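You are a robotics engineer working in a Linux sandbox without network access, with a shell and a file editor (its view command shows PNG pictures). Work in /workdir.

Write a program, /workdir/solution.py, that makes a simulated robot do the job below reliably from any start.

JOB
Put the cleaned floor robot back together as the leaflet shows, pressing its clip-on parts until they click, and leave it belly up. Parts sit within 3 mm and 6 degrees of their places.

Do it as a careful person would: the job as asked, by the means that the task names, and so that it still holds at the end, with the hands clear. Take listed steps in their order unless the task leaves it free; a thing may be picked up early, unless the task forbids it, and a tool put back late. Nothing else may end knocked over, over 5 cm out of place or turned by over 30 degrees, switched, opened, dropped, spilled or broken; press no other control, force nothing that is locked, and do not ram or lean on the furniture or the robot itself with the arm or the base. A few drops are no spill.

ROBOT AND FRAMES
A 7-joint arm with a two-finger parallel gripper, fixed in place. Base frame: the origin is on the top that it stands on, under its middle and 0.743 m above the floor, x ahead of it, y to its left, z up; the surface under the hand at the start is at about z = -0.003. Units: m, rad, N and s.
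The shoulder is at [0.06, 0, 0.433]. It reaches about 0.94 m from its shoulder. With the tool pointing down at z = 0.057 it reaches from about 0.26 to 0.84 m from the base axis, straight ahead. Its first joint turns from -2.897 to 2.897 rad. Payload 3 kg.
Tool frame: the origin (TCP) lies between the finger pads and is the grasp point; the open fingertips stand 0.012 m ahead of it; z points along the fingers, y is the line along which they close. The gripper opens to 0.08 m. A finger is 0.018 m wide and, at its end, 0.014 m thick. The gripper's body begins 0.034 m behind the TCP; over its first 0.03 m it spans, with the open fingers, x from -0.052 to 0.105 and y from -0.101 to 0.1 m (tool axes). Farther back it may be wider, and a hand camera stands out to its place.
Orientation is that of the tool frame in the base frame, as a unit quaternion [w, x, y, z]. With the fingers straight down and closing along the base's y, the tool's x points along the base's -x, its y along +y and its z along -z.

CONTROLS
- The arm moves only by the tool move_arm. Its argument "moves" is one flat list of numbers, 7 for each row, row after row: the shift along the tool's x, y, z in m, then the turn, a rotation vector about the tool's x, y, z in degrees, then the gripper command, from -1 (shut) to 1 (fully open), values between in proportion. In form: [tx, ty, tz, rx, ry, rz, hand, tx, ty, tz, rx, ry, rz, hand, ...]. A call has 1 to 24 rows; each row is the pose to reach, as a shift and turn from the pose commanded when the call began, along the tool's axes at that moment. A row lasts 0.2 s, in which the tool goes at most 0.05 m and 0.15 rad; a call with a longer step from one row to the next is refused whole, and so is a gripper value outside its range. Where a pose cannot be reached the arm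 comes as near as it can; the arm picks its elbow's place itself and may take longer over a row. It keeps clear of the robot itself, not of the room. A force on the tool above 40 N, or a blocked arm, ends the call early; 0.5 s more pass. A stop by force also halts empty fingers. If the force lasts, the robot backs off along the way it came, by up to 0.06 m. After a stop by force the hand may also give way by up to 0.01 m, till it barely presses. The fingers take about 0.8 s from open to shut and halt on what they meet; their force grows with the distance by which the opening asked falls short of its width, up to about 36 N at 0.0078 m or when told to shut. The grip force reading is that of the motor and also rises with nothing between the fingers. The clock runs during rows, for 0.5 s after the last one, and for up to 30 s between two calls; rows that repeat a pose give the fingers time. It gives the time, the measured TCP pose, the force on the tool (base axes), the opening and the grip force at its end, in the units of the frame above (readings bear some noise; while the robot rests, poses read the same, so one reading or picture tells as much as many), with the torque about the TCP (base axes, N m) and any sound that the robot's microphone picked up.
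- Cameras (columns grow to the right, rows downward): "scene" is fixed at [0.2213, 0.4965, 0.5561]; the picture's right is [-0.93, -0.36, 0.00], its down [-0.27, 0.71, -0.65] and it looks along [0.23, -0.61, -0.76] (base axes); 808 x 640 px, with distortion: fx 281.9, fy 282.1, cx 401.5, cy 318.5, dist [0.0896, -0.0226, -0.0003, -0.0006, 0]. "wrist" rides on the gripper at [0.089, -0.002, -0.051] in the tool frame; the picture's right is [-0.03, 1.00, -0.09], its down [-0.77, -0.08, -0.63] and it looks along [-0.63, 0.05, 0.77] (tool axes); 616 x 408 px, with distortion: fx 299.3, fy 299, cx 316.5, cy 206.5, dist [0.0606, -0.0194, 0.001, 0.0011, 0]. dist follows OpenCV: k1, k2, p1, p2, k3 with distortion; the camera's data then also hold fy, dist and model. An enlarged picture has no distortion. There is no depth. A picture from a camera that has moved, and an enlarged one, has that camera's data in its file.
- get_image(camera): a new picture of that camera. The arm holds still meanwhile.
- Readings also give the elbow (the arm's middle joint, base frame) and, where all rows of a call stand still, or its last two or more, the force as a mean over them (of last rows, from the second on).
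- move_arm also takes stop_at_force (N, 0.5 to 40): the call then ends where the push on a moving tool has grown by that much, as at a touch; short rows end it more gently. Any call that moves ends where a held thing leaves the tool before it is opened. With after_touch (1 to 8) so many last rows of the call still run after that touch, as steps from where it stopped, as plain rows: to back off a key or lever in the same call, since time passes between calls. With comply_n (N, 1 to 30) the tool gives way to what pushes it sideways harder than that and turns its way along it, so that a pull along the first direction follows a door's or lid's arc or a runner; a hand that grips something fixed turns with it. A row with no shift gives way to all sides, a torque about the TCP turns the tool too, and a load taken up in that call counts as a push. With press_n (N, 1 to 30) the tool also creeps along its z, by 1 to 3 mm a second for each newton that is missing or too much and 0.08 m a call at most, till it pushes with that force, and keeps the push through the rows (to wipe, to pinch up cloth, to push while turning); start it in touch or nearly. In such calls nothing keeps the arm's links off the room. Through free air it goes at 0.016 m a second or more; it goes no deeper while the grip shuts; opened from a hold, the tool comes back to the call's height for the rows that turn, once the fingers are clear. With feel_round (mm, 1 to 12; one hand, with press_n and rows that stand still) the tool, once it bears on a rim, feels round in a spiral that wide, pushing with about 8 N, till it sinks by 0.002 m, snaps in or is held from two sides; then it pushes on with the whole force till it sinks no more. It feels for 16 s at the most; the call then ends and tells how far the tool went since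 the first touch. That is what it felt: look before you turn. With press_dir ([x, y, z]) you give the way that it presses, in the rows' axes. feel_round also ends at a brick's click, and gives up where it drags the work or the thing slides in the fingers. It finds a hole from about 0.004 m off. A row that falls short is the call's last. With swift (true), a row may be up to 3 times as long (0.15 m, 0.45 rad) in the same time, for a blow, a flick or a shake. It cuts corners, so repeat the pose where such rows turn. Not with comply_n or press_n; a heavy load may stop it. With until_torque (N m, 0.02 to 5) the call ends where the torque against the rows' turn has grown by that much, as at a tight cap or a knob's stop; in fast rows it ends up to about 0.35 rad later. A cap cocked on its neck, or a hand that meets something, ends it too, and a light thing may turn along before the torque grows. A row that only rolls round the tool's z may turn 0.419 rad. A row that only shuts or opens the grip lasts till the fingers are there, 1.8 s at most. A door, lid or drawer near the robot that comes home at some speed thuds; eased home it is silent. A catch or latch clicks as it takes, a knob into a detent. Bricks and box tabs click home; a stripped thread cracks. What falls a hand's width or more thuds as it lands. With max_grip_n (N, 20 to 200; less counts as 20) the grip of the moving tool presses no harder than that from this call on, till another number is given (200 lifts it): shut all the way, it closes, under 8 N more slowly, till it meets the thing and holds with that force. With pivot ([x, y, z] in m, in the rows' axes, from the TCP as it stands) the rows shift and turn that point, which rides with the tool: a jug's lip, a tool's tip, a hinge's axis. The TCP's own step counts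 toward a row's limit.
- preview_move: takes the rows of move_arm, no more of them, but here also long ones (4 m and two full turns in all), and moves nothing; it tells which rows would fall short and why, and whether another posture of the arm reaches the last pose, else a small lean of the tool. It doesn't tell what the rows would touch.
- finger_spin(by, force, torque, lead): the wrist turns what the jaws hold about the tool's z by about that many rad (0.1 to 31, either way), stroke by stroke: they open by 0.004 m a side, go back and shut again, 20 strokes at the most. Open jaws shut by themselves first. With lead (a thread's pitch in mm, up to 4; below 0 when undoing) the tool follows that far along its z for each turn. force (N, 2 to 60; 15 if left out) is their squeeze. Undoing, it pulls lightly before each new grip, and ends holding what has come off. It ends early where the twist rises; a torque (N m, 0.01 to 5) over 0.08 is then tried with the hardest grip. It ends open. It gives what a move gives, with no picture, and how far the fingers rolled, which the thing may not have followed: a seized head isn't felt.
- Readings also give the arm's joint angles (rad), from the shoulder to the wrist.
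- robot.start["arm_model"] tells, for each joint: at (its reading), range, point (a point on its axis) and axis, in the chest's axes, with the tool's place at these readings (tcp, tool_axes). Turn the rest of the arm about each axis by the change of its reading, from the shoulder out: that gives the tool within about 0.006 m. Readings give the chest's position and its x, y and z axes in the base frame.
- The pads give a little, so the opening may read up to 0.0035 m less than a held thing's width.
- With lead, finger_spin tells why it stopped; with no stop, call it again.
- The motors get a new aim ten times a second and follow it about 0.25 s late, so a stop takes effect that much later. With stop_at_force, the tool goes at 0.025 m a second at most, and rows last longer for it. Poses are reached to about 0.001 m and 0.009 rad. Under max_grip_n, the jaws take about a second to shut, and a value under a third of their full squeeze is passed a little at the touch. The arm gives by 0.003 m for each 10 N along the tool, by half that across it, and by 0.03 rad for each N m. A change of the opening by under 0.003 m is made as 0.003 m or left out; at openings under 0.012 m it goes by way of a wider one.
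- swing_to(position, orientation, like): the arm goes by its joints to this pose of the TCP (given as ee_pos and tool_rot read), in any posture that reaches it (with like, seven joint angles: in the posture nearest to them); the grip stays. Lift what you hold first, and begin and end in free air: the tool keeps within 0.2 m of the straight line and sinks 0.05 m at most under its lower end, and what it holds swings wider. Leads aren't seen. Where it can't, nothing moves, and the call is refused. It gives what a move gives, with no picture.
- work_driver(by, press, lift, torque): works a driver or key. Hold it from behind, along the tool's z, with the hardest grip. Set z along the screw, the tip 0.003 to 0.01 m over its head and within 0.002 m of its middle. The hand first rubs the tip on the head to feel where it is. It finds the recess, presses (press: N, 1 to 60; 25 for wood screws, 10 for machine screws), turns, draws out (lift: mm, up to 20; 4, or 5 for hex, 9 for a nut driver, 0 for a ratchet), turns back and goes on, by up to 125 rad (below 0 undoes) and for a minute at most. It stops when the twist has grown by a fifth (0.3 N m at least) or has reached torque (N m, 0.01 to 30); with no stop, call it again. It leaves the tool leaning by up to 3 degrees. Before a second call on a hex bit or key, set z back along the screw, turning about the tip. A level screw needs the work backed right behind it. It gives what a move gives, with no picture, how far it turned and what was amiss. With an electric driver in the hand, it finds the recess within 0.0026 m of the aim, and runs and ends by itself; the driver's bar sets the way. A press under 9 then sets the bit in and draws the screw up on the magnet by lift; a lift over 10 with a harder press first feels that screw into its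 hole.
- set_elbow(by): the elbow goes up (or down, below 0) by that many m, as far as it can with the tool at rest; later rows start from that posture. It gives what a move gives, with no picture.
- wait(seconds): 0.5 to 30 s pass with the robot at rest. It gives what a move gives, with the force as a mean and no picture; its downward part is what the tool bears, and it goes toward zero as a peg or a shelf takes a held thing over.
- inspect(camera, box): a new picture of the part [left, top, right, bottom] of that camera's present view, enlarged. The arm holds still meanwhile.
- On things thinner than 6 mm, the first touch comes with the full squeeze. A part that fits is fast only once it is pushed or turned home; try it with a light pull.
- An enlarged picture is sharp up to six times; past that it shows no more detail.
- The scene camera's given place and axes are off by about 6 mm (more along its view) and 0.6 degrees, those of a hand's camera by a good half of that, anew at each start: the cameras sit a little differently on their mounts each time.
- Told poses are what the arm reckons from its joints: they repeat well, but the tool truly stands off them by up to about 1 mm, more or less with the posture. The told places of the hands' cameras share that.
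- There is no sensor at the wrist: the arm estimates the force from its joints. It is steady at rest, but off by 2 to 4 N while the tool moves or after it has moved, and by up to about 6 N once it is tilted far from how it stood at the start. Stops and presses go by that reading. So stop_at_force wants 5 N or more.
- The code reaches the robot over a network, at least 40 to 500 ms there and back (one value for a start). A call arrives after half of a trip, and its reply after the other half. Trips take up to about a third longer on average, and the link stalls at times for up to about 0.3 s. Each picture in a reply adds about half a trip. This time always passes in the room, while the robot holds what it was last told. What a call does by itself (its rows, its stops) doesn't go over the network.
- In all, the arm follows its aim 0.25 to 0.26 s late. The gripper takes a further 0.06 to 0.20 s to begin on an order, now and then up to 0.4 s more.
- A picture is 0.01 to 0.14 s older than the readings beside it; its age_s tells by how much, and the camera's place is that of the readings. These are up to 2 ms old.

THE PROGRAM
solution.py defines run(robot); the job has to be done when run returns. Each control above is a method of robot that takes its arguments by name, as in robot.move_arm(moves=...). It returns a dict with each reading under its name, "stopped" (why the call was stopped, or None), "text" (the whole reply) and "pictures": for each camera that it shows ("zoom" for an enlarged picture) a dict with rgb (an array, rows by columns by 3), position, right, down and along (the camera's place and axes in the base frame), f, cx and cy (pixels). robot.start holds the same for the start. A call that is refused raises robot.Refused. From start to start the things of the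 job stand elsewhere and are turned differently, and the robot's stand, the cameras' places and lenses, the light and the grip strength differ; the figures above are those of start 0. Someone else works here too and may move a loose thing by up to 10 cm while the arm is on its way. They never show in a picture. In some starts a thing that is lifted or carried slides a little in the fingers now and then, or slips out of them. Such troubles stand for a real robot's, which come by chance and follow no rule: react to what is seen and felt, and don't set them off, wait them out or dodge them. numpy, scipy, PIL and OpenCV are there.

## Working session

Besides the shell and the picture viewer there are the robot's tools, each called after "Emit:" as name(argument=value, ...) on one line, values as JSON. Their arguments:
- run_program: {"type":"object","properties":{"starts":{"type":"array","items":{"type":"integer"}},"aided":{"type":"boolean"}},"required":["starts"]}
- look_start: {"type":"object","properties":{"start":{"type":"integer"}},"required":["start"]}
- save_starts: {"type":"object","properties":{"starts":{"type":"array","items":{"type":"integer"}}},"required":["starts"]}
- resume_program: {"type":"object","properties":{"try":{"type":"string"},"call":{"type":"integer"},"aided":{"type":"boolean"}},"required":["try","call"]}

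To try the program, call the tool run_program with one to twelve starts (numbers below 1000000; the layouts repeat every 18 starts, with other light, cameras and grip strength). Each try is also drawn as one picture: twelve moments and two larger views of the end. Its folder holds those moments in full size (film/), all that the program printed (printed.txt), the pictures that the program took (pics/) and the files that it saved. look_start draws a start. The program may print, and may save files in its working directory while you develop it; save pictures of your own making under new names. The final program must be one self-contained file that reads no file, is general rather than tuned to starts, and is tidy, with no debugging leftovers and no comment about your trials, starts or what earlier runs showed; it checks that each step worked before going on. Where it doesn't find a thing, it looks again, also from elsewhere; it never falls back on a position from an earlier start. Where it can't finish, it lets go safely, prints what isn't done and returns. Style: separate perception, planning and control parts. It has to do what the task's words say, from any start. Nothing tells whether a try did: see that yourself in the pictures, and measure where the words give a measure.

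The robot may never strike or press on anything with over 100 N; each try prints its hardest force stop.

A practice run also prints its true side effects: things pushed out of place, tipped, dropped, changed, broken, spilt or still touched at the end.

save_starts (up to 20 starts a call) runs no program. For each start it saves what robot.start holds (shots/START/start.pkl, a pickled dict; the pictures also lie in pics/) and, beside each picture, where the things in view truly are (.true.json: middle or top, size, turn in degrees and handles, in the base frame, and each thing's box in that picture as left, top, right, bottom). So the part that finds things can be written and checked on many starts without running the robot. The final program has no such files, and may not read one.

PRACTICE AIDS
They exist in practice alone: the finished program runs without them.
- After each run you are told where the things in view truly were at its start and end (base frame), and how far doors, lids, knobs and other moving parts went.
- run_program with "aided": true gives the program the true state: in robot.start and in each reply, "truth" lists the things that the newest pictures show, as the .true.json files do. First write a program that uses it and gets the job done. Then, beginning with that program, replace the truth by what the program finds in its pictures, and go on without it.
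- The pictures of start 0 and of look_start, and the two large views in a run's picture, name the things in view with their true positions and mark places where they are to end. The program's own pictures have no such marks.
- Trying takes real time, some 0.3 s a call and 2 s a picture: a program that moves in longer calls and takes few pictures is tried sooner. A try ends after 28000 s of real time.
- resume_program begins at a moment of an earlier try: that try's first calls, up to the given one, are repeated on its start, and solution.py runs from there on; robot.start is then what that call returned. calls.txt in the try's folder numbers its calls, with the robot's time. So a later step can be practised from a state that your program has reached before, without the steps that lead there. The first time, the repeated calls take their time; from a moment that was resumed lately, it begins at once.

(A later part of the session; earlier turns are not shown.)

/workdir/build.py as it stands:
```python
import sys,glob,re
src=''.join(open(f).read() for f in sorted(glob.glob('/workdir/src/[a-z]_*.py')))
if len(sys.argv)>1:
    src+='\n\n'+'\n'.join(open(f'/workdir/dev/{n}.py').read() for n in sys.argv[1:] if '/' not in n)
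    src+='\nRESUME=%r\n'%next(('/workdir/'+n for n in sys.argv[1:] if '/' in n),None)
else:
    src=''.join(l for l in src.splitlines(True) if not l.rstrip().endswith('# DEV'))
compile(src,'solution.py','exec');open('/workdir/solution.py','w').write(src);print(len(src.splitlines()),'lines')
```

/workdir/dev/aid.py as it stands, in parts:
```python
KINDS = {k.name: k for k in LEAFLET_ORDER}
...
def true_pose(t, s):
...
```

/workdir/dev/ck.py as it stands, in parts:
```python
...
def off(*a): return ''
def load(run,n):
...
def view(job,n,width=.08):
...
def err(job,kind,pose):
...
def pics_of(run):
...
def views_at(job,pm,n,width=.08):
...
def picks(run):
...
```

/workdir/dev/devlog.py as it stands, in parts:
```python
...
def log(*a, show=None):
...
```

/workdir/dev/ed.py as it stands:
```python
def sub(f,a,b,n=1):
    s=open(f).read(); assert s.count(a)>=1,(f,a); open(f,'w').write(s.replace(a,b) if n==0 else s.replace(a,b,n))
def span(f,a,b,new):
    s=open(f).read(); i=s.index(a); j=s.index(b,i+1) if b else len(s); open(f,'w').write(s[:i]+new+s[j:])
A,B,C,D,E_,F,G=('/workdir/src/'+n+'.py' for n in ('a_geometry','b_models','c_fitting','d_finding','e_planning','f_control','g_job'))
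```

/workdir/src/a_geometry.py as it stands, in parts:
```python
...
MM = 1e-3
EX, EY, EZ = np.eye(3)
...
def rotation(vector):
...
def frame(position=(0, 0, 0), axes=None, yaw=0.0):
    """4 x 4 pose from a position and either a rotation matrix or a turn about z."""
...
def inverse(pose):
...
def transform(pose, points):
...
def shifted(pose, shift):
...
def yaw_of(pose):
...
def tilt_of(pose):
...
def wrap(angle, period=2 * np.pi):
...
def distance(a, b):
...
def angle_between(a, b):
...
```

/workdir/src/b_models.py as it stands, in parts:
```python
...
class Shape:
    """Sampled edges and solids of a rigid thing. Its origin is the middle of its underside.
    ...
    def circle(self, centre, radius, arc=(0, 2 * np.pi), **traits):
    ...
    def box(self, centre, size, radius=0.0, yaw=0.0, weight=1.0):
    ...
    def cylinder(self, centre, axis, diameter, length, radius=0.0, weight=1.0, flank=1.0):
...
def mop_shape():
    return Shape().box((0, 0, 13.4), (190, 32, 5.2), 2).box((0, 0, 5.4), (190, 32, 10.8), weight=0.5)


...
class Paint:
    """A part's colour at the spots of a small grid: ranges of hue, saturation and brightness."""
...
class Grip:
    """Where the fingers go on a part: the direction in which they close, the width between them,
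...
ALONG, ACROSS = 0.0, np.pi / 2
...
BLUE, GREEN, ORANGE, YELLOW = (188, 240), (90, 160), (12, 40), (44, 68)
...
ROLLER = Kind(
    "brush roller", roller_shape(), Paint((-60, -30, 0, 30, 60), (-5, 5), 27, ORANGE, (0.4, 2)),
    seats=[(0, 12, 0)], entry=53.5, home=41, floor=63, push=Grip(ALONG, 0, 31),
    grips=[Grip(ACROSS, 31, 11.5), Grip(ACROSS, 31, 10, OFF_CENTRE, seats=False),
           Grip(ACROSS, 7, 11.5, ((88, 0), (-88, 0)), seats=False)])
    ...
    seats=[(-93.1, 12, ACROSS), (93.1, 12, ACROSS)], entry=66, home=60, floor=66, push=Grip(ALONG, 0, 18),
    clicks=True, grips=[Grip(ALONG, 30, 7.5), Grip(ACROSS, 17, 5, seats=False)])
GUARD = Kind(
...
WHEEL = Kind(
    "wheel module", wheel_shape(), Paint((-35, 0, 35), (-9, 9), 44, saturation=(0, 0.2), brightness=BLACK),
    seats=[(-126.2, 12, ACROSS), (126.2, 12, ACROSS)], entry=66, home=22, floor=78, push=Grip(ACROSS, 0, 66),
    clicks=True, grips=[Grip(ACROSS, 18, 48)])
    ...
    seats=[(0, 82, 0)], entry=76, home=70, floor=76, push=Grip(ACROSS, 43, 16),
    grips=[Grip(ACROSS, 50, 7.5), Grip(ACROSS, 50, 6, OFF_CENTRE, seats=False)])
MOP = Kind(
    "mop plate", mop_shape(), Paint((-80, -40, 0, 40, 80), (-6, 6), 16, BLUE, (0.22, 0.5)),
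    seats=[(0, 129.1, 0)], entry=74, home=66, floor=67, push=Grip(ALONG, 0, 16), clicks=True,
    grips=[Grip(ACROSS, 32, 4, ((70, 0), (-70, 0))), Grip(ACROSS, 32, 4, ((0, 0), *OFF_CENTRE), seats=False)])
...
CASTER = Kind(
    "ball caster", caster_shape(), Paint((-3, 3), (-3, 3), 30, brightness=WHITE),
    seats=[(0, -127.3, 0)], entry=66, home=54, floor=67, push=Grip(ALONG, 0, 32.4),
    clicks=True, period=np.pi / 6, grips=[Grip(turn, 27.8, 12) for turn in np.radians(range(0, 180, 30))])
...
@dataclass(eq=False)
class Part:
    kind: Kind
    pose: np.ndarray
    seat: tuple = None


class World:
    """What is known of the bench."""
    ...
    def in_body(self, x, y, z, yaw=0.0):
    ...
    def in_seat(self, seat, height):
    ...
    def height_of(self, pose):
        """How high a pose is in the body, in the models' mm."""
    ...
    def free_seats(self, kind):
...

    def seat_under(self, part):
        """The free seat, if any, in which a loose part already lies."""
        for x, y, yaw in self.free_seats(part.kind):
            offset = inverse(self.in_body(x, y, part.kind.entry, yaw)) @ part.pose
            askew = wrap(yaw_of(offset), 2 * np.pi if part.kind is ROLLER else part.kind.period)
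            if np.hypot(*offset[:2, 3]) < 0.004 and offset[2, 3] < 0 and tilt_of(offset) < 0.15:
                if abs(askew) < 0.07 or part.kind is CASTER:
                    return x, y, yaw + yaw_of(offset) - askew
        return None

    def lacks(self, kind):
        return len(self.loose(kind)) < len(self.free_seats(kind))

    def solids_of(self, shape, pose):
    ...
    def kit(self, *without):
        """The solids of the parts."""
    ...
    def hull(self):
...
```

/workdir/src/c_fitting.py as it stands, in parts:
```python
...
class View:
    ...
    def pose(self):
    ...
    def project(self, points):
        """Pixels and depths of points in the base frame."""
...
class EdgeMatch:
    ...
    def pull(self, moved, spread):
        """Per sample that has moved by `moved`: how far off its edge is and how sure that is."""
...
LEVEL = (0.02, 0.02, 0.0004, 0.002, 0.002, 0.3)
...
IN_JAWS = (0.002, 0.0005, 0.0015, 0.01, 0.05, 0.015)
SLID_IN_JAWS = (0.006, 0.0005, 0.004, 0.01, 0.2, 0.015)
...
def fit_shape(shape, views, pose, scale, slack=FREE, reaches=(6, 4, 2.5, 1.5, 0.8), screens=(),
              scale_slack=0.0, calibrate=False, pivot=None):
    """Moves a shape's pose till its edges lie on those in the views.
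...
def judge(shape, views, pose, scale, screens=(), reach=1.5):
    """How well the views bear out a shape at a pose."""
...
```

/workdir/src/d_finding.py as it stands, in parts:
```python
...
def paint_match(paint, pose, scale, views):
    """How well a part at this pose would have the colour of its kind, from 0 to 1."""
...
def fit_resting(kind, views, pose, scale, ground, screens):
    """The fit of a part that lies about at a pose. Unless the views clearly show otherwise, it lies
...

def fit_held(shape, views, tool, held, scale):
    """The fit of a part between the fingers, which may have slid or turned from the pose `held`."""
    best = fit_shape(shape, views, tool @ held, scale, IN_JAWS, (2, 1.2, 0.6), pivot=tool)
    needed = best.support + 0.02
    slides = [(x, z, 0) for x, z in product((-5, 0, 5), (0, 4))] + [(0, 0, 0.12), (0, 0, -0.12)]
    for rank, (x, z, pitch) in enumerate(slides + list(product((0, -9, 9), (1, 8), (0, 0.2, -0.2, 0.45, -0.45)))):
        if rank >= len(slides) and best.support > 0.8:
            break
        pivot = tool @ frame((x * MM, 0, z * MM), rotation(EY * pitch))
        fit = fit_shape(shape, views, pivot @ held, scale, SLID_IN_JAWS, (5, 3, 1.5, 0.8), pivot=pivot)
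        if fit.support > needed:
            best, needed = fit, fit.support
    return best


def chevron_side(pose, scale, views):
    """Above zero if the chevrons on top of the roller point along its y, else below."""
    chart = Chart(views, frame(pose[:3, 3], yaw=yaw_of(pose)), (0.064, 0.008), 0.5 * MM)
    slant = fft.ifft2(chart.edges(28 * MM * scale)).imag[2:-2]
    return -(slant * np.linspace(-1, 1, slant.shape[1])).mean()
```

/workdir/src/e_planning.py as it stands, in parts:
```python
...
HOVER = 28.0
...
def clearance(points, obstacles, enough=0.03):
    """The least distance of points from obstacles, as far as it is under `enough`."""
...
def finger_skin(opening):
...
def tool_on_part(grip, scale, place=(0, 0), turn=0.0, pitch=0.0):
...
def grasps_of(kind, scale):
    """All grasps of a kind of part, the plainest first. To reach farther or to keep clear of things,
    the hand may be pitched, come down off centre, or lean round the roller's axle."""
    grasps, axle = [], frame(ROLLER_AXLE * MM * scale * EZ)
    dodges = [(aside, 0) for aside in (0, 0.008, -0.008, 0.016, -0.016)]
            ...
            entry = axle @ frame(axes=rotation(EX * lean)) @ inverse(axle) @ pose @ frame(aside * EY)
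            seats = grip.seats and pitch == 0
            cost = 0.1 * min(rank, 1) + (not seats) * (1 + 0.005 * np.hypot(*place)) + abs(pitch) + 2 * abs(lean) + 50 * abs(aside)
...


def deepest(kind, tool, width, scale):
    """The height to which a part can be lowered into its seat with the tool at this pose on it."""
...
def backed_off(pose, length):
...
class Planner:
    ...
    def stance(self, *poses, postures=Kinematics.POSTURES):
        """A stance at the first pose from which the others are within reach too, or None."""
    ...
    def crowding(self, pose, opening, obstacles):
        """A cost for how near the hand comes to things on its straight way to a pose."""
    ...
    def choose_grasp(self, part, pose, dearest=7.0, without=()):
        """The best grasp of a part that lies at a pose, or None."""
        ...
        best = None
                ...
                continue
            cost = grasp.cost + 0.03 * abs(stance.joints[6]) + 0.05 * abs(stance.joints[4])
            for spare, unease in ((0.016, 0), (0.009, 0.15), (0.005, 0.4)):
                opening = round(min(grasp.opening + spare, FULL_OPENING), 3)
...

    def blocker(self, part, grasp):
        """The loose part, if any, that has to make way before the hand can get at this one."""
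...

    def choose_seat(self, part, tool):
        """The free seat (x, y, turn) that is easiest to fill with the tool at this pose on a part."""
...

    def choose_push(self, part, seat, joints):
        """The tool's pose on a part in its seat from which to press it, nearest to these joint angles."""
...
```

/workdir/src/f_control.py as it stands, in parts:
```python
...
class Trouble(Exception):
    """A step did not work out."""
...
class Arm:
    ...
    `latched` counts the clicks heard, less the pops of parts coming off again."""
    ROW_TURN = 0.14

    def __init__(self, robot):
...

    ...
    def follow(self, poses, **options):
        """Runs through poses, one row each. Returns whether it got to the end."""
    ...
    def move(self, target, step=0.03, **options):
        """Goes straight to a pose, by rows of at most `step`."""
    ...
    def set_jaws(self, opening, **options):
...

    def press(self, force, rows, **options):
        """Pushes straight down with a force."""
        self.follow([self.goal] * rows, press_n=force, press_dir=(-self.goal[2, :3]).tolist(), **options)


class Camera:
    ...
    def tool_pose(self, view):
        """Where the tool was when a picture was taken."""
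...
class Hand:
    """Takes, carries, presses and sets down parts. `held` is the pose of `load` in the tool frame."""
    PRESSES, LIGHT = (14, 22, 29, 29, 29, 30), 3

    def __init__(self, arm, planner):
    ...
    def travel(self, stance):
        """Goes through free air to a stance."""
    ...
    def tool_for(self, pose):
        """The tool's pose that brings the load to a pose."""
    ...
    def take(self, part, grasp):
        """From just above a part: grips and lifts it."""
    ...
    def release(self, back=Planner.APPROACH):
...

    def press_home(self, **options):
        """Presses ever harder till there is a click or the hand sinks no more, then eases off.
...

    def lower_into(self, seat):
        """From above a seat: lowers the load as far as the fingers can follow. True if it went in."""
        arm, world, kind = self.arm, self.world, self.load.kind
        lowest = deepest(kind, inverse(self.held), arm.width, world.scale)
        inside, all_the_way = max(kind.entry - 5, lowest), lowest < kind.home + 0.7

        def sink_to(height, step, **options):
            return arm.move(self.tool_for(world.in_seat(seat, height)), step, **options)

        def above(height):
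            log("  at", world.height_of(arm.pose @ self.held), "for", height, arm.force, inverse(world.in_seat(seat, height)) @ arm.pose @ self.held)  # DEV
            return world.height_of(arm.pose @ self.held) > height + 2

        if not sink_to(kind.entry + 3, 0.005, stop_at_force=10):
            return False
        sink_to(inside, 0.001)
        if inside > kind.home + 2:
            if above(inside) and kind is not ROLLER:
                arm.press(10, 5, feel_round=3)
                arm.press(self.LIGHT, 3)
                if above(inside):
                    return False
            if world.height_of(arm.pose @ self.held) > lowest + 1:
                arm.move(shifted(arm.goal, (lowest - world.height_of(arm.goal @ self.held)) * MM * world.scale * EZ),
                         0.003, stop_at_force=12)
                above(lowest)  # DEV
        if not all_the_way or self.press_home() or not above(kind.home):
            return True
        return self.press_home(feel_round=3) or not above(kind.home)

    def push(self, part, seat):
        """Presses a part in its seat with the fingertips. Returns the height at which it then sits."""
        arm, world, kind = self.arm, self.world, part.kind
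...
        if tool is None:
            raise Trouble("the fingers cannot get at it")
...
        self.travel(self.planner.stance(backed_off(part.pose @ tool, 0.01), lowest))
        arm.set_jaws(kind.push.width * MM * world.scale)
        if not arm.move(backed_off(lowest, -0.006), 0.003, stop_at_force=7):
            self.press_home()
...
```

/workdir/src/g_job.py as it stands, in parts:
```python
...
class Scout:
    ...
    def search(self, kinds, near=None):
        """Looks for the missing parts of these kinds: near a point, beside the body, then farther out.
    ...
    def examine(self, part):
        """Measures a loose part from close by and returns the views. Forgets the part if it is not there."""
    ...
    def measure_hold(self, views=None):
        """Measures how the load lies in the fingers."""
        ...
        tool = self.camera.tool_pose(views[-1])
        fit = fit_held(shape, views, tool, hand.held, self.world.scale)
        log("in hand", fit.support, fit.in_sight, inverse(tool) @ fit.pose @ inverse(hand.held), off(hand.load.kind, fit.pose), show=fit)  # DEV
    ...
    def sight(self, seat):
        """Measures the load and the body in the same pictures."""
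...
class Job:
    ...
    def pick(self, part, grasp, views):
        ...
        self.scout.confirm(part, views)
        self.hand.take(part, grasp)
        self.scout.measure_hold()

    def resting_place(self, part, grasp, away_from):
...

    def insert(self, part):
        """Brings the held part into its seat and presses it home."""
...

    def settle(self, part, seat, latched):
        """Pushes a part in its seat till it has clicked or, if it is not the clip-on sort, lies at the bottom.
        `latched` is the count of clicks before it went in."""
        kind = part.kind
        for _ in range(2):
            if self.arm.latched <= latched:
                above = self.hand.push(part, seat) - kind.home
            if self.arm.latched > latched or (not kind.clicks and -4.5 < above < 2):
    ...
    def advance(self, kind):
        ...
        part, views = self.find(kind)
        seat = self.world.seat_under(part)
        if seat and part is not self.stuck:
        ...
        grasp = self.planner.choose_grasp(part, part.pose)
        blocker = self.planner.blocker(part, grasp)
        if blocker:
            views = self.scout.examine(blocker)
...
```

```bash
cd /workdir && cat >> dev/ck.py <<'E'
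def draw(fit):
    ims=[]
    for m in fit.matches:
        im=(255*(m.view.rgb[:,:,::-1]/255.)**.7).astype(np.uint8).copy()
        for p,k in list(zip(m.view.project(m.points)[0],m.pull(0,.3e-3)[1]))[::2]:
            cv2.circle(im,tuple(int(v) for v in np.round(p*16)),12,(0,255,0) if k>.5 else (0,0,255),-1,cv2.LINE_AA,4)
        ims.append(im)
    return ims
def grid(ims,cols,size=None):
    ims=[cv2.resize(i,size,interpolation=cv2.INTER_AREA) if size else i for i in ims]; ims+=[0*ims[0]]*(-len(ims)%cols)
    cv2.imwrite('/workdir/v.png',np.vstack([np.hstack(ims[i:i+cols]) for i in range(0,len(ims),cols)]))
E
cat > /tmp/a.py <<'E'
exec(open('/workdir/dev/ck.py').read())
ims=[]
for run in ('020_start5','021_start0'):
  for job,part,A,B,n in picks(run):
    if part.kind is MOP:
        w=job.world; tp=true_pose([t for t in job.known if t['name']==MOP.name][0],w.scale); tp[2,3]=w.body[2,3]
        f=fit_shape(MOP.shape,A+B,tp,w.scale,LEVEL,(3,1.5,.8)); g=fit_resting(MOP,A+B,tp,w.scale,w.body[2,3],[]); print(f.support,err(job,MOP,f.pose),g.support,err(job,MOP,g.pose)); ims+=draw(f)
grid(ims,2)
E
python3 /tmp/a.py
```

```text
0.8160507126959077 [ 0.4 -0.4  0.9  0.2  0. ] 0.8532892412330062 [-2.6 -3.1 -3.4  0.3  7.5]
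0.9377158680211276 [-0.4  0.2 -0.4 -0.1  0. ] 0.9393376626419331 [-0.4  0.2 -0.4 -0.1  0. ]
```

View /workdir/v.png

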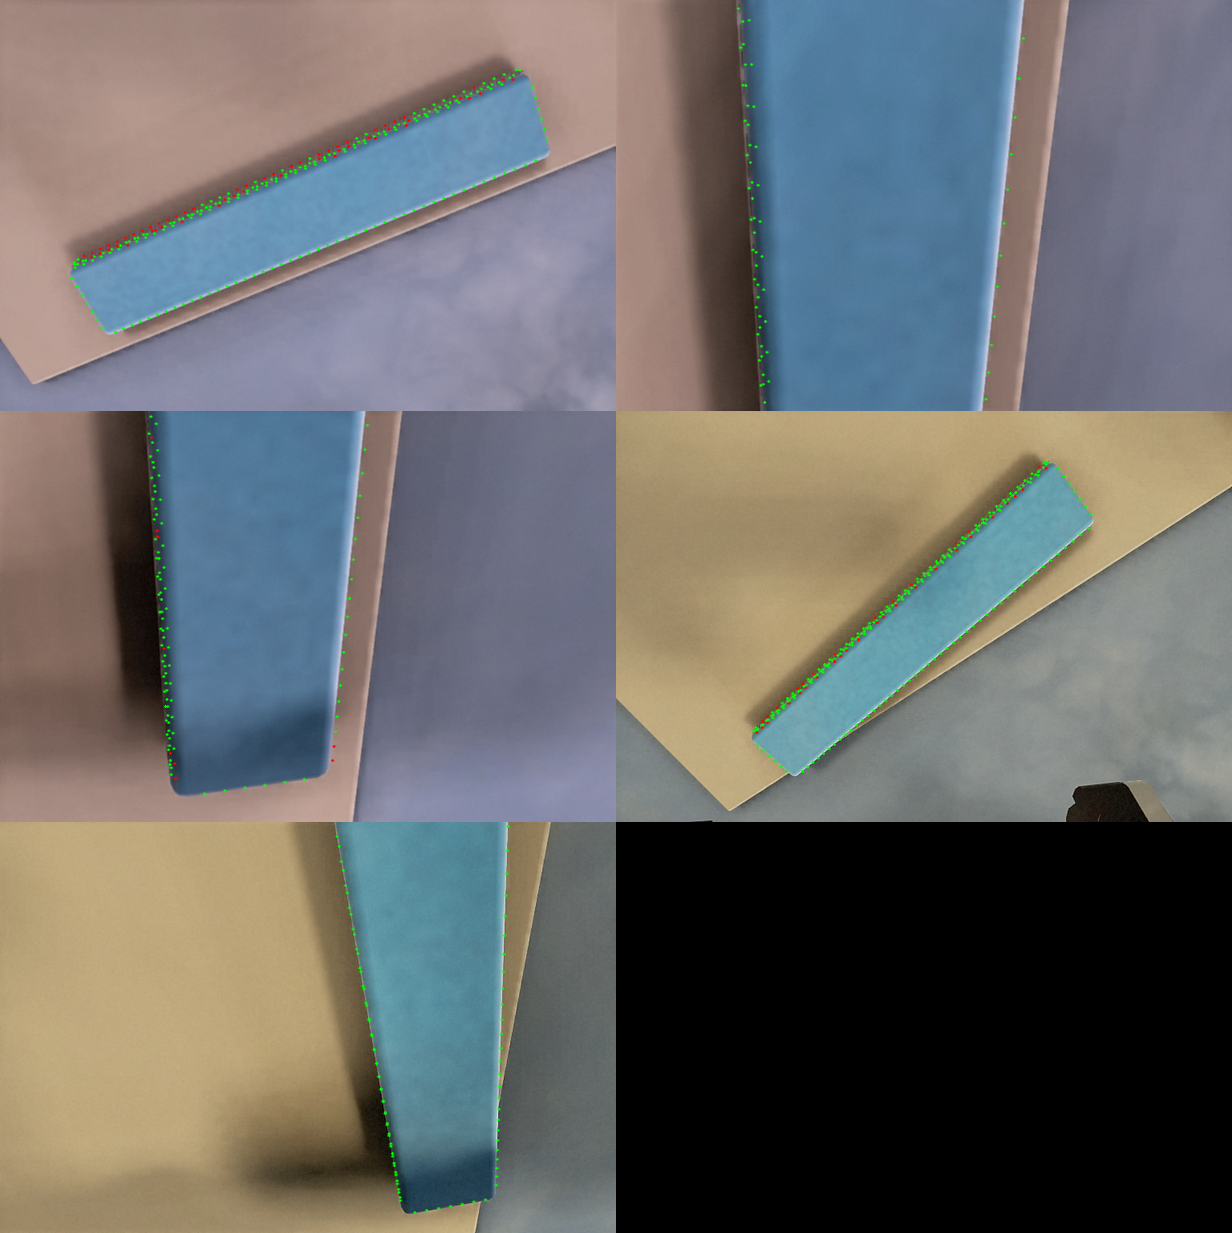

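```bash
cd /workdir && cat > /tmp/a.py <<'E'
exec(open('/workdir/dev/ck.py').read())
C=[]
for run in ('020_start5','021_start0','021_start1','021_start9'):
  for job,part,A,B,n in picks(run):
    if part.kind in (MOP,WHEEL):
        w=job.world; tp=min((true_pose(t,w.scale) for t in job.known if t['name']==part.kind.name),key=lambda p:distance(p,part.pose)); tp[2,3]=w.body[2,3]; C.append((part.kind,job,A+B,tp))
def ev(kind,sh):
    F=[fit_shape(sh,V,tp,j.world.scale,LEVEL,(3,1.5,.8)) for k,j,V,tp in C if k is kind]
    return np.array([judge(sh,[m.view for m in f.matches],f.pose,f.scale,(),.8).support for f in F])
for W,L,r,top in product((32,31,30,29),(190,188),(1.5,2.5),(16,)):
    s=ev(MOP,Shape().box((0,0,top-6),(L,W,12),r).box((0,0,5.4),(190,32,10.8),weight=.3)); print(W,L,r,top,s,s.mean().round(3))
for L,H,r in product((83,82),(44,43),(1.7,3,4)):
    s=ev(WHEEL,Shape().box((0,0,H/2),(L,30.9,H),r).cylinder((0, 0, 34), EY, 63, 18, 1, weight=0.3, flank=0)); print(L,H,r,s.mean().round(3))
E
python3 /tmp/a.py
```

```text
32 190 1.5 16 [0.616 0.846 0.599 0.681] 0.685
32 190 2.5 16 [0.551 0.862 0.615 0.728] 0.689
32 188 1.5 16 [0.603 0.82  0.604 0.672] 0.675
32 188 2.5 16 [0.526 0.825 0.633 0.73 ] 0.679
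31 190 1.5 16 [0.632 0.787 0.623 0.764] 0.701
31 190 2.5 16 [0.678 0.899 0.632 0.722] 0.733
31 188 1.5 16 [0.6   0.862 0.63  0.835] 0.732
31 188 2.5 16 [0.621 0.916 0.639 0.79 ] 0.742
30 190 1.5 16 [0.788 0.856 0.604 0.641] 0.722
30 190 2.5 16 [0.816 0.846 0.614 0.634] 0.728
30 188 1.5 16 [0.759 0.892 0.597 0.658] 0.727
30 188 2.5 16 [0.795 0.873 0.622 0.63 ] 0.73
29 190 1.5 16 [0.787 0.81  0.604 0.535] 0.684
29 190 2.5 16 [0.732 0.795 0.588 0.532] 0.662
29 188 1.5 16 [0.798 0.82  0.589 0.435] 0.661
29 188 2.5 16 [0.755 0.786 0.587 0.521] 0.662
83 44 1.7 0.881
83 44 3 0.879
83 44 4 0.816
83 43 1.7 0.879
83 43 3 0.836
83 43 4 0.778
82 44 1.7 0.87
82 44 3 0.844
82 44 4 0.798
82 43 1.7 0.856
82 43 3 0.818
82 43 4 0.74
```

```bash
cd /workdir && cat > dev/slides.py <<'E'
import re,sys,glob
for f in sorted(sum((glob.glob(f'/workdir/runs/{a}*/log.txt') for a in sys.argv[1:]),[])):
    for l in open(f):
        if m:=re.search(r'grasp ([a-z ]+) ',l): k=m[1]
        if m:=re.search(r'in hand \S+ \S+ <(.*?)\|(.*?)>',l):
            t=[abs(float(x)) for x in m[1].split()]; r=[abs(float(x)) for x in m[2].split()]
            if max(t)>1.3 or max(r)>3: print(f.split('/')[-2],k,l.strip())
E
python3 dev/slides.py 02 | grep -v mop; grep -n -i -B6 -A3 'left the' runs/01[4-7]_start0/log.txt | cut -c1-230 | head -40
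```

```text
021_start0 battery pack 90 125: in hand 0.995 0.878 <0.2 -0.0 4.9|0.1 0.4 0.1> {-0.0 -0.6 -0.4|1 t0}  #8
021_start0 wheel module 237 341: in hand 0.976 0.645 <1.7 0.3 -0.9|0.1 -1.7 0.1> {0.0 0.5 -0.8|0 t1}  #37
021_start1 brush roller 180 324: in hand 0.932 0.0858 <4.9 -0.1 -3.0|0.0 5.6 -0.1> {7.8 -8.8 -4.7|2 t25}  #22
021_start3 axle clip 257 393: in hand 0.987 0.652 <-0.9 -0.0 3.3|-0.1 -17.8 0.2> {-0.0 3.9 0.9|-0 t21}  #37
021_start3 mesh screen 410 624: in hand 0.99 0.472 <1.5 -0.1 -0.2|-0.1 -1.0 -0.1> {-0.5 -0.2 0.7|1 t0}  #65
021_start9 wheel module 265 380: in hand 0.959 0.615 <-1.8 -0.1 -1.4|0.0 3.5 -0.2> {-0.9 0.4 0.3|0 t1}  #40
runs/017_start0/log.txt-267-294 474:   > mean force: [0.19, -1.27, 1.1] 
runs/017_start0/log.txt-268-294 474: gripped 0.0217 0.0232 [0.3 -1.2 1.3] 
runs/017_start0/log.txt-269-296 475: lifted 0.964 0.632 <-0.6 0.1 0.3|0.0 -1.8 0.5>  #75
runs/017_start0/log.txt-270-298 478: in hand 0.414 0.688 <-0.3 -0.3 0.3|0.1 -3.2 0.3>  #76
runs/017_start0/log.txt-271-298 478: body 0.406 0.22 <-1.1 -1.1 -1.5|-0.0 0.2 -0.1>  #77
runs/017_start0/log.txt-272-299 479: hover 87.47 [3.2 12.5 27] <5.1 2.5 -6.6|-0.5 0.5 -0.2> 
runs/017_start0/log.txt:273:300 481:   > heard: thud | stopped in row 5: the held thing left the tool; the commanded pose is now the measured one 
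runs/017_start0/log.txt-274-300 481: entered 76.34 [-0.7 -0.2 0] <0.0 0.0 0.0|0.0 0.0 0.0> 
runs/017_start0/log.txt-275-301 500:   > mean force: [-0.16, -0.25, 7.42] | the tool went since the first touch: [0.0044, 0.0014, 0.0] 
runs/017_start0/log.txt-276-301 500: felt 57.32 [4.9 -3.6 8.7] <4.5 4.1 0.4|-0.0 -0.3 0.0> 
```

```bash
cd /workdir && python3 - <<'E'
exec(open('dev/ed.py').read())
sub(B,"return Shape().box((0, 0, 13.4), (190, 32, 5.2), 2).box((0, 0, 5.4), (190, 32, 10.8), weight=0.5)","return Shape().box((0, 0, 10), (188.6, 30.6, 12), 2.3).box((0, 0, 5.4), (190, 32, 10.8), weight=0.3)")
sub(B,"grips=[Grip(ACROSS, 31, 11.5), Grip(ACROSS, 31, 10,","grips=[Grip(ACROSS, 31, 8.5), Grip(ACROSS, 31, 10,")
sub(B,"grips=[Grip(ACROSS, 50, 7.5)","grips=[Grip(ACROSS, 50, 6)")
sub(B,"Grip(ALONG, 30, 7.5)","Grip(ALONG, 30, 8)")
sub(B,'''class Part:
    kind: Kind
    pose: np.ndarray
    seat: tuple = None
''','''class Part:
    """A part, with the seat that it is home in, if any, and the grasps that have failed on it."""
    kind: Kind
    pose: np.ndarray
    seat: tuple = None
    mishaps: list = field(default_factory=list)
''')
span(D,'def fit_held','def chevron_side','''def mop_ends_match(fit, views):
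    """Whether the mop's blue stops at its fitted ends, which tells them from the fingers' shadow."""
    inside, beyond = (paint_match(Paint((-x, x), (-6, 0, 6), 16, BLUE, (0.28, 2), (0, 3)), fit.pose, fit.scale, views)
                      for x in (90, 100))
    return inside - beyond


def fit_held(kind, views, tool, held, scale, screens):
    """The fit of a part between the fingers, which may have slid or turned from the pose `held`."""
    def likelihood(fit):
        slide = distance(fit.pose @ inverse(held), tool) + 0.03 * angle_between(fit.pose, tool @ held)
        return fit.support - 3 * slide + (0.1 * mop_ends_match(fit, views) if kind is MOP else 0)

    best = fit_shape(kind.shape, views, tool @ held, scale, IN_JAWS, (2, 1.2, 0.6), screens, pivot=tool)
    needed = likelihood(best) + 0.015
    slides = [(x, z, 0) for x, z in product((-5, 0, 5), (0, 4))] + [(0, 0, 0.12), (0, 0, -0.12)]
    for rank, (x, z, pitch) in enumerate(slides + list(product((0, -9, 9), (1, 8), (0, 0.2, -0.2, 0.45, -0.45)))):
        if rank >= len(slides) and best.support > 0.85:
            break
        pivot = tool @ frame((x * MM, 0, z * MM), rotation(EY * pitch))
        fit = fit_shape(kind.shape, views, pivot @ held, scale, SLID_IN_JAWS, (5, 3, 1.5, 0.8), screens, pivot=pivot)
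        if likelihood(fit) > needed:
            best, needed = fit, likelihood(fit)
    return best


''')
sub(F,'''    def press(self, force, rows, **options):
        """Pushes straight down with a force."""
        self.follow([self.goal] * rows, press_n=force, press_dir=(-self.goal[2, :3]).tolist(), **options)
''','''    def bear_down(self, force):
        """Sinks slowly till it pushes with a force, and then eases off."""
        for _ in range(3):
            rows = [shifted(self.goal, -count * self.CREEP * EZ) for count in range(1, 25)]
            if not self.follow(rows, stop_at_force=float(np.clip(force - self.force[2], 5, force))):
                break

    def feel_round(self):
        """Feels for an opening beneath what it holds, and then eases off."""
        down = (-self.goal[2, :3]).tolist()
        self.follow([self.goal] * 5, press_n=10, press_dir=down, feel_round=3)
        self.follow([self.goal] * 3, press_n=3, press_dir=down)
''')
sub(F,"    ROW_TURN = 0.14\n","    ROW_TURN, CREEP = 0.14, 0.6 * MM\n")
sub(F,"    PRESSES, LIGHT = (14, 22, 29, 29, 29, 30), 3\n","    GENTLE, FIRM, HARD = 12, 28, 34\n")
span(F,'    def press_home','    def lower_into','')
span(F,'    def lower_into',None,'''    def lower_into(self, seat):
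        """From above a seat: lowers the load as far as the fingers can follow, and presses it if that is
        all the way. Returns whether it went in, and whether it did so smoothly."""
        arm, world, kind, latched = self.arm, self.world, self.load.kind, self.arm.latched
        lowest = deepest(kind, inverse(self.held), arm.width, world.scale)
        inside, smooth = max(kind.entry - 5, lowest), True

        def sink_to(height, step, **options):
            return arm.move(self.tool_for(world.in_seat(seat, height)), step, **options)

        def above(height):
            log("  at", world.height_of(arm.pose @ self.held), "for", height, arm.force)  # DEV
            return world.height_of(arm.pose @ self.held) > height + 2 and arm.latched == latched

        if not sink_to(max(kind.entry + 3, lowest), 0.005, stop_at_force=10):
            return False, False
        sink_to(inside, 0.001)
        if inside < kind.entry - 3.5 and above(max(inside, kind.home + 2)):
            arm.feel_round()
            smooth = False
            if above(max(inside, kind.home + 2)):
                return False, False
        way_left = world.height_of(arm.goal @ self.held) - lowest
        if way_left > 1:
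            arm.move(shifted(arm.goal, -way_left * MM * world.scale * EZ), 0.003, stop_at_force=self.GENTLE)
        if not kind.clicks or lowest > kind.home + 1:
            return True, smooth
        arm.bear_down(self.FIRM)
        if above(kind.home):
            arm.feel_round()
            arm.bear_down(self.FIRM)
        return not above(kind.home), arm.latched > latched

    def push(self, part, seat, force):
        """Presses a part in its seat with the fingertips. Returns the height at which it then sits."""
        arm, world, kind = self.arm, self.world, part.kind
        tool = self.planner.choose_push(part, seat, arm.joints)
        if tool is None:
            raise Trouble("the fingers cannot get at it")
        lowest = world.in_seat(seat, kind.home) @ tool
        self.travel(self.planner.stance(backed_off(part.pose @ tool, 0.01), lowest))
        arm.set_jaws(kind.push.width * MM * world.scale)
        if not arm.move(backed_off(lowest, -0.006), 0.003, stop_at_force=7):
            arm.bear_down(force)
        height = world.height_of(arm.pose @ inverse(tool))
        log("pushed", kind.name, height - kind.home, arm.force)  # DEV
        part.pose = world.in_seat(seat, max(height, kind.home))
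        arm.move(backed_off(arm.goal, 0.03), 0.015)
        return height


''')
sub(E_,"            cost = grasp.cost + 0.03 * abs(stance.joints[6]) + 0.05 * abs(stance.joints[4])\n","""            failures = sum(np.allclose(grasp.entry[:3, 2:], failed.entry[:3, 2:]) for failed in part.mishaps)
            cost = grasp.cost + 0.03 * abs(stance.joints[6]) + 0.05 * abs(stance.joints[4]) + 0.3 * failures ** 2
""")
span(E_,'    def blocker','    def choose_seat','''    def neighbours(self, part, grasp):
        """The loose parts that the fingers come close to in a grasp."""
        tips = transform(part.pose @ grasp.entry, finger_skin(grasp.opening))
        return [other for other in self.world.parts if other is not part and not other.seat
                and clearance(tips, self.world.solids_of(other.kind.shape, other.pose)) < 0.006]

    def blocker(self, part, grasp):
        """The loose part, if any, that has to make way before the hand can get at this one."""
        if grasp and grasp.crowding < 0.9 / (1 + 2 * len(part.mishaps)):
            return None
        others = [other for other in self.world.parts if other is not part and not other.seat]
        eased = others and self.choose_grasp(part, part.pose, grasp.cost - 0.6 * grasp.crowding if grasp else 7, others)
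        if not eased:
            return None
        return max(others, key=lambda other: self.crowding(part.pose @ eased.entry, eased.opening,
                                                           self.world.solids_of(other.kind.shape, other.pose)))

''')
sub(G,"fit = fit_held(shape, views, tool, hand.held, self.world.scale)","fit = fit_held(hand.load.kind, views, tool, hand.held, self.world.scale, self.world.hull() + self.world.kit(hand.load))")
sub(G,'''        self.hand.take(part, grasp)
        self.scout.measure_hold()
''','''        part.mishaps.append(grasp)
        self.hand.take(part, grasp)
        self.scout.measure_hold()
        part.mishaps.clear()
''')
span(G,'    def insert','    def settle','''    def goes_in(self, part, seat):
        """Brings the held part over a seat and lowers it. If it does not go in, lifts it again."""
        world, hand, arm, kind, held = self.world, self.hand, self.arm, part.kind, self.hand.held
        hand.travel(self.planner.stance(*(hand.tool_for(world.in_seat(seat, z)) for z in (kind.entry + HOVER, kind.home))))
        self.scout.sight(seat)
        if angle_between(held, hand.held) > 0.1:
            return False
        entered, smoothly = hand.lower_into(seat)
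        if entered and not smoothly:
            self.scout.measure_hold()
            entered = world.seat_under(kind, arm.pose @ hand.held) is not None
        if not entered:
            arm.move(shifted(arm.goal, HOVER * MM * EZ), 0.01)
        return entered

    def insert(self, part):
        """Brings the held part into its seat and presses it home."""
        world, hand, arm, latched = self.world, self.hand, self.arm, self.arm.latched
        for _ in range(3):
            seat = self.planner.choose_seat(part, inverse(hand.held))
            if seat is None:
                raise Trouble("its seat is out of reach in this grasp")
            if self.goes_in(part, seat):
                part.pose = world.in_seat(seat, world.height_of(arm.pose @ hand.held))
                log("release at", world.height_of(part.pose), arm.latched - latched)  # DEV
                hand.release(0.03)
                return self.settle(part, seat, latched)
        raise Trouble("it does not go in")

''')
sub(G,'''        kind = part.kind
        for _ in range(2):
            if self.arm.latched <= latched:
                above = self.hand.push(part, seat) - kind.home''','''        kind, hand = part.kind, self.hand
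        for force in (hand.FIRM, hand.HARD) if kind.clicks else (hand.GENTLE, hand.FIRM):
            if self.arm.latched <= latched:
                above = hand.push(part, seat, force) - kind.home''')
sub(G,"self.world.seat_under(part)","self.world.seat_under(kind, part.pose)")
span(B,'    def seat_under','    def lacks','''    def seat_under(self, kind, pose):
        """The free seat, if any, that a part at this pose has entered."""
        for x, y, yaw in self.free_seats(kind):
            offset = inverse(self.in_body(x, y, kind.entry, yaw)) @ pose
            askew = wrap(yaw_of(offset), 2 * np.pi if kind is ROLLER else kind.period)
            if np.hypot(*offset[:2, 3]) < 0.004 and offset[2, 3] < 0 and tilt_of(offset) < 0.12:
                if abs(askew) < 0.07 or kind is CASTER:
                    return x, y, yaw + yaw_of(offset) - askew
        return None

''')
sub(G,'''        blocker = self.planner.blocker(part, grasp)
''','''        for other in self.planner.neighbours(part, grasp) if grasp else ():
            self.scout.examine(other)
            grasp = self.planner.choose_grasp(part, part.pose)
        blocker = self.planner.blocker(part, grasp)
''')
E
cat >> dev/ck.py <<'E'
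def holds(run):
    """in-hand events: job, kind, views, n, previous-log"""
    pm=pics_of(run)
    for l in open(f'/workdir/runs/{run}/log.txt'):
        n=int(l.split()[0])
        if 'checkpoint' in l: ck=n
        if m:=re.search(r'grasp ([a-z ]+) ',l): k=KINDS[m[1]]
        if m:=re.search(r'gripped (\S+)',l): wd=float(m[1])
        if 'in hand' in l and n in pm: yield (lambda ck=ck,n=n,wd=wd:(j:=load(run,ck),views_at(j,pm,n,wd))),k,n,l
E
cat > /tmp/a.py <<'E'
exec(open('/workdir/dev/ck.py').read())
for run in ('020_start5','021_start0','021_start1','021_start3','021_start9'):
    for get,k,n,l in holds(run):
        if k is MOP:
            j,V=get(); s=j.world.scale; tool=j.camera.tool_pose(V[-1]); out=[]
            for x in (70,64,76):
                held=inverse(tool_on_part(MOP.grips[0],s,(x,0)))
                f=fit_held(MOP,V,tool,held,s,[]); out.append(((inverse(f.pose)@tool)[0,3]*1e3/s,f.support,mop_ends_match(f,V)))
            print(run,n,np.array(out).ravel().round(2))
E
python3 /tmp/a.py; python3 dev/p1.py $(seq 18 35)
```

```text
020_start5 352 [72.39  1.    0.   68.73  0.98  0.   73.28  1.    0.  ]
020_start5 358 [72.06  0.99  0.   70.32  1.    0.   76.87  0.98  0.  ]
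021_start0 387 [71.44  0.95  0.   65.82  0.93  0.   86.76  0.99  0.  ]
021_start0 393 [71.14  0.94  0.   55.92  0.97  0.   86.95  0.98  0.  ]
021_start0 410 [71.64  1.01  0.   71.63  1.01  0.   72.46  1.01  0.  ]
021_start0 420 [70.2   1.    0.   68.52  1.    0.   72.26  1.    0.  ]
021_start1 446 [70.35  0.7   0.89 68.48  0.71  0.9  69.04  0.69  0.89]
021_start1 449 [65.87  0.81  0.57 61.12  0.82  0.57 69.92  0.81  0.57]
021_start3 473 [73.05  0.97  0.21 73.92  0.98  0.24 74.95  0.97  0.24]
021_start3 481 [90.16  0.99  0.41 73.34  0.96  0.09 90.15  0.99  0.4 ]
021_start3 498 [71.88  1.    0.01 71.89  1.    0.01 73.79  1.    0.01]
021_start3 546 [73.43  1.01  0.11 73.96  1.01  0.11 74.35  1.01  0.11]
021_start3 551 [73.96  1.01  0.13 72.89  1.01  0.13 75.06  1.01  0.13]
021_start9 516 [81.89  0.72  0.77 66.3   0.7   0.67 83.89  0.73  0.2 ]
021_start9 521 [69.56  0.72  0.43 67.05  0.71  0.41 78.33  0.73  0.43]
18 2s
19 pack:1.9/0.0(w74 t40 rest 0.19) [dust box 0.0](w49 t0 rest 0.06) roll:3.0/0.3(w7 t26 rest 0.14) clip:1.1/0.0(w17 t0 rest 0.03) 12s
20 pack:1.7/0.0(w71 t20 rest 0.16) clip:0.8/0.8 4s
21 clip:2.4/0.0(w28 t30 rest 0.10) clip:1.5/0.0(w16 t20 rest 0.11) box:1.7/0.0(w3 t20 rest 0.12) 4s
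22 pack:2.0/0.6(w38 t0 rest 0.17) roll:1.4/0.0(w31 t20 rest 0.10) clip:1.2/0.1(w17 t0 rest 0.03) guar:1.5/0.0(w32 t20 rest 0.10) 7s
23 2s
24 pack:0.8/0.5 3s
25 pack:0.8/0.6 clip:1.3/0.0(w16 t10 rest 0.09) scre:1.4/0.5 2s
26 2s
27 pack:0.7/0.5 guar:1.3/0.0(w30 t10 rest 0.09) box:1.5/0.0(w3 t10 rest 0.10) [mop plate 0.0](w30 t0 rest 0.54) 6s
28 [wheel module 0.1](w18 t0 rest 0.19) pack:1.5/0.5 clip:0.6/0.2 9s
29 clip:1.2/0.0(w17 t0 rest 0.02) 2s
30 pack:1.6/0.0(w74 t30 rest 0.57) clip:0.9/0.8 3s
31 scre:0.9/0.4 2s
32 pack:2.8/1.3(w72 t10 rest 0.18) cove:1.4/0.4 clip:1.6/0.0(w29 t10 rest 0.18) guar:1.4/0.0(w31 t20 rest 0.10) 10s
33 pack:1.9/0.6(w37 t0 rest 0.21) guar:1.5/0.0(w31 t20 rest 0.11) 4s
34 pack:0.6/0.0 roll:0.7/0.4 2s
35 pack:1.6/0.0(w75 t30 rest 0.14) roll:0.5/0.2 clip:1.1/0.0(w17 t0 rest 0.03) scre:1.1/1.0 3s
```

```bash
cd /workdir && cat > /tmp/a.py <<'E'
exec(open('/workdir/dev/ck.py').read())
ims=[]
mop_ends_match=lambda *a:0
for run in ('021_start1','021_start9'):
    for get,k,n,l in holds(run):
        if k is MOP:
            j,V=get(); s=j.world.scale; tool=j.camera.tool_pose(V[-1]); out=[]
            for x in (64,76,70):
                held=inverse(tool_on_part(MOP.grips[0],s,(x,0),np.pi))
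                f=fit_held(MOP,V,tool,held,s,[]); out.append((*(inverse(f.pose)@tool)[[0,2],3]*1e3/s,f.support))
            print(run,n,np.array(out).ravel().round(2),l[:100]); ims+=draw(f)
grid(ims,2)
E
python3 /tmp/a.py
```

```text
021_start1 446 [67.41 13.59  0.95 67.61 13.73  0.96 68.15 13.96  0.96] 446 794: in hand 0.965 0.318 <-0.0 0.2 -0.6|0.0 -1.9 1.1> {-0.3 -0.1 1.9|-1 t6}  #70

021_start1 449 [67.22 13.48  0.96 67.25 13.44  0.96 67.49 13.51  0.96] 449 799: in hand 0.941 0.318 <0.5 -0.1 -0.5|0.1 -1.6 0.4> {-0.4 2.4 4.7|-1 t2}  #71

021_start9 516 [68.59 14.25  0.93 68.76 14.35  0.93 69.35 14.82  0.91] 516 746: in hand 0.937 0.506 <-0.3 0.0 -0.2|-0.5 0.8 0.2> {0.3 -0.7 0.6|-1 t1}  #86

021_start9 521 [68.82 14.31  0.97 69.03 14.48  0.97 69.11 14.5   0.96] 521 754: in hand 0.917 0.59 <-0.2 -0.1 0.2|-0.1 -0.3 -0.0> {-0.0 -0.7 -0.0|-0 t0}  #87
```

View /workdir/v.png

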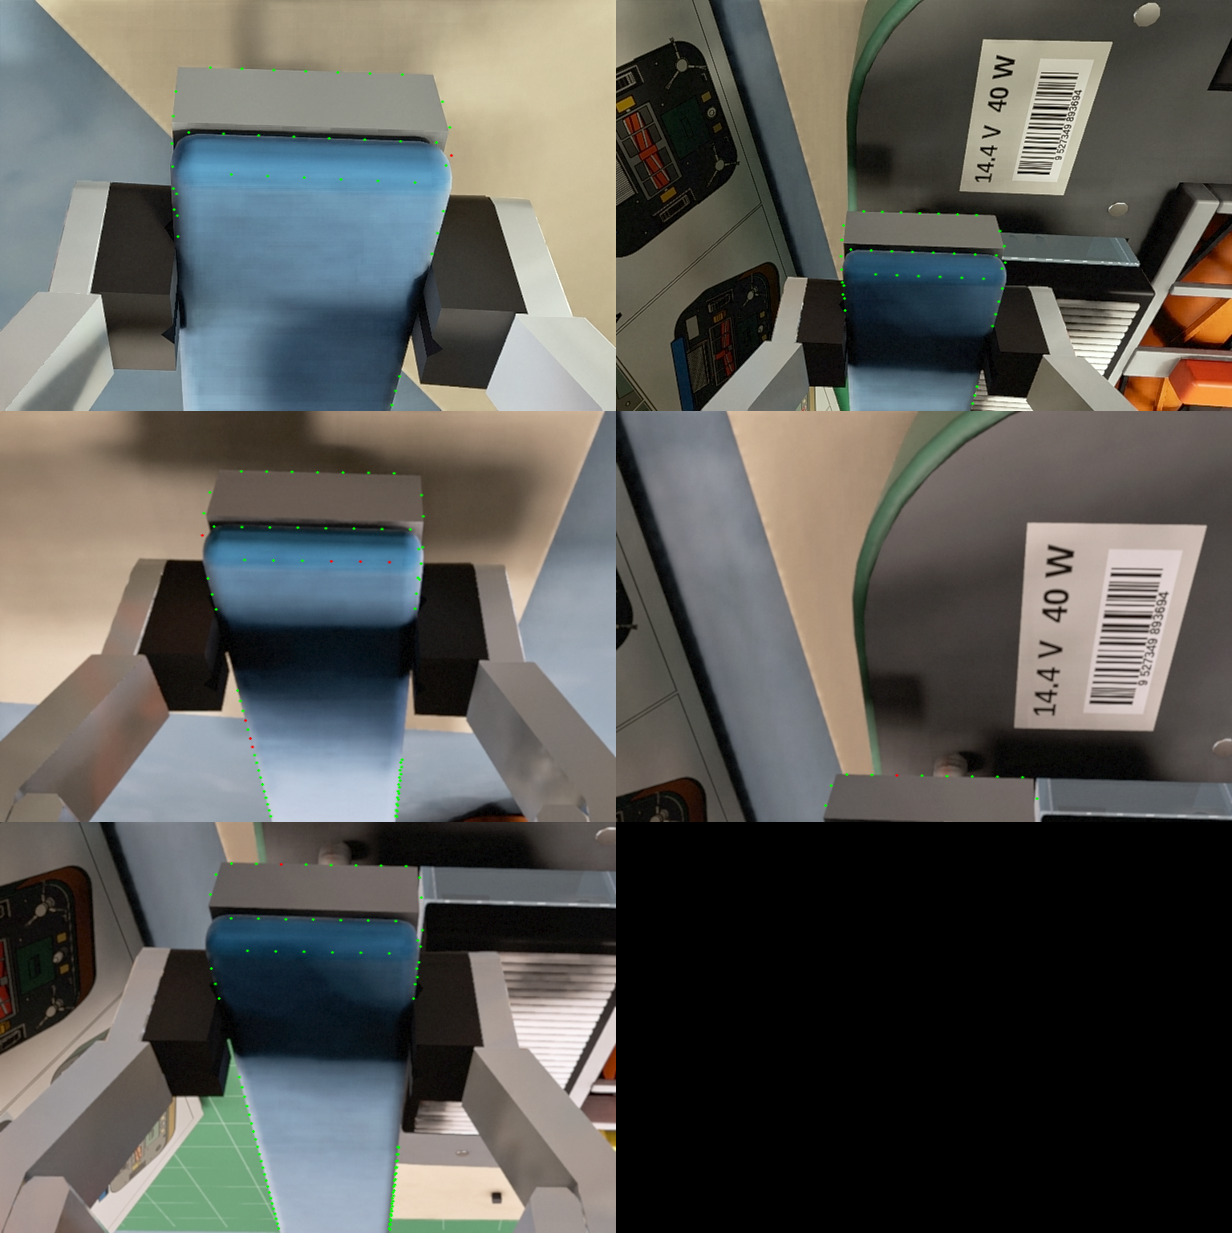

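```bash
cd /workdir && python3 - <<'E'
exec(open('dev/ed.py').read())
sub(B,"(188.6, 30.6, 12), 2.3)","(189.5, 31.5, 12), 2.4)")
span(D,'def mop_ends_match','def fit_held','')
sub(D," + (0.1 * mop_ends_match(fit, views) if kind is MOP else 0)","")
sub(E_,"seats = grip.seats and pitch == 0","seats = grip.seats and pitch == 0 and pose[:2, 0] @ place >= 0")
sub(E_,'''or lean round the roller's axle."""''','''or lean round the roller's axle. To seat a part held
    off centre, the camera has to face its nearer end."""''')
E
python3 dev/p1.py $(seq 18 26) > o1.txt & python3 dev/p1.py $(seq 27 35) >o2.txt; wait; cat o1.txt o2.txt | grep -o -E '^[0-9]+|plat:[^ ]*( t[^)]*\))?' | tr '\n' ' '; python3 build.py aid devlog
```

```text
18 19 20 21 22 23 24 25 26 27 28 29 30 31 32 33 34 35 2033 lines
```

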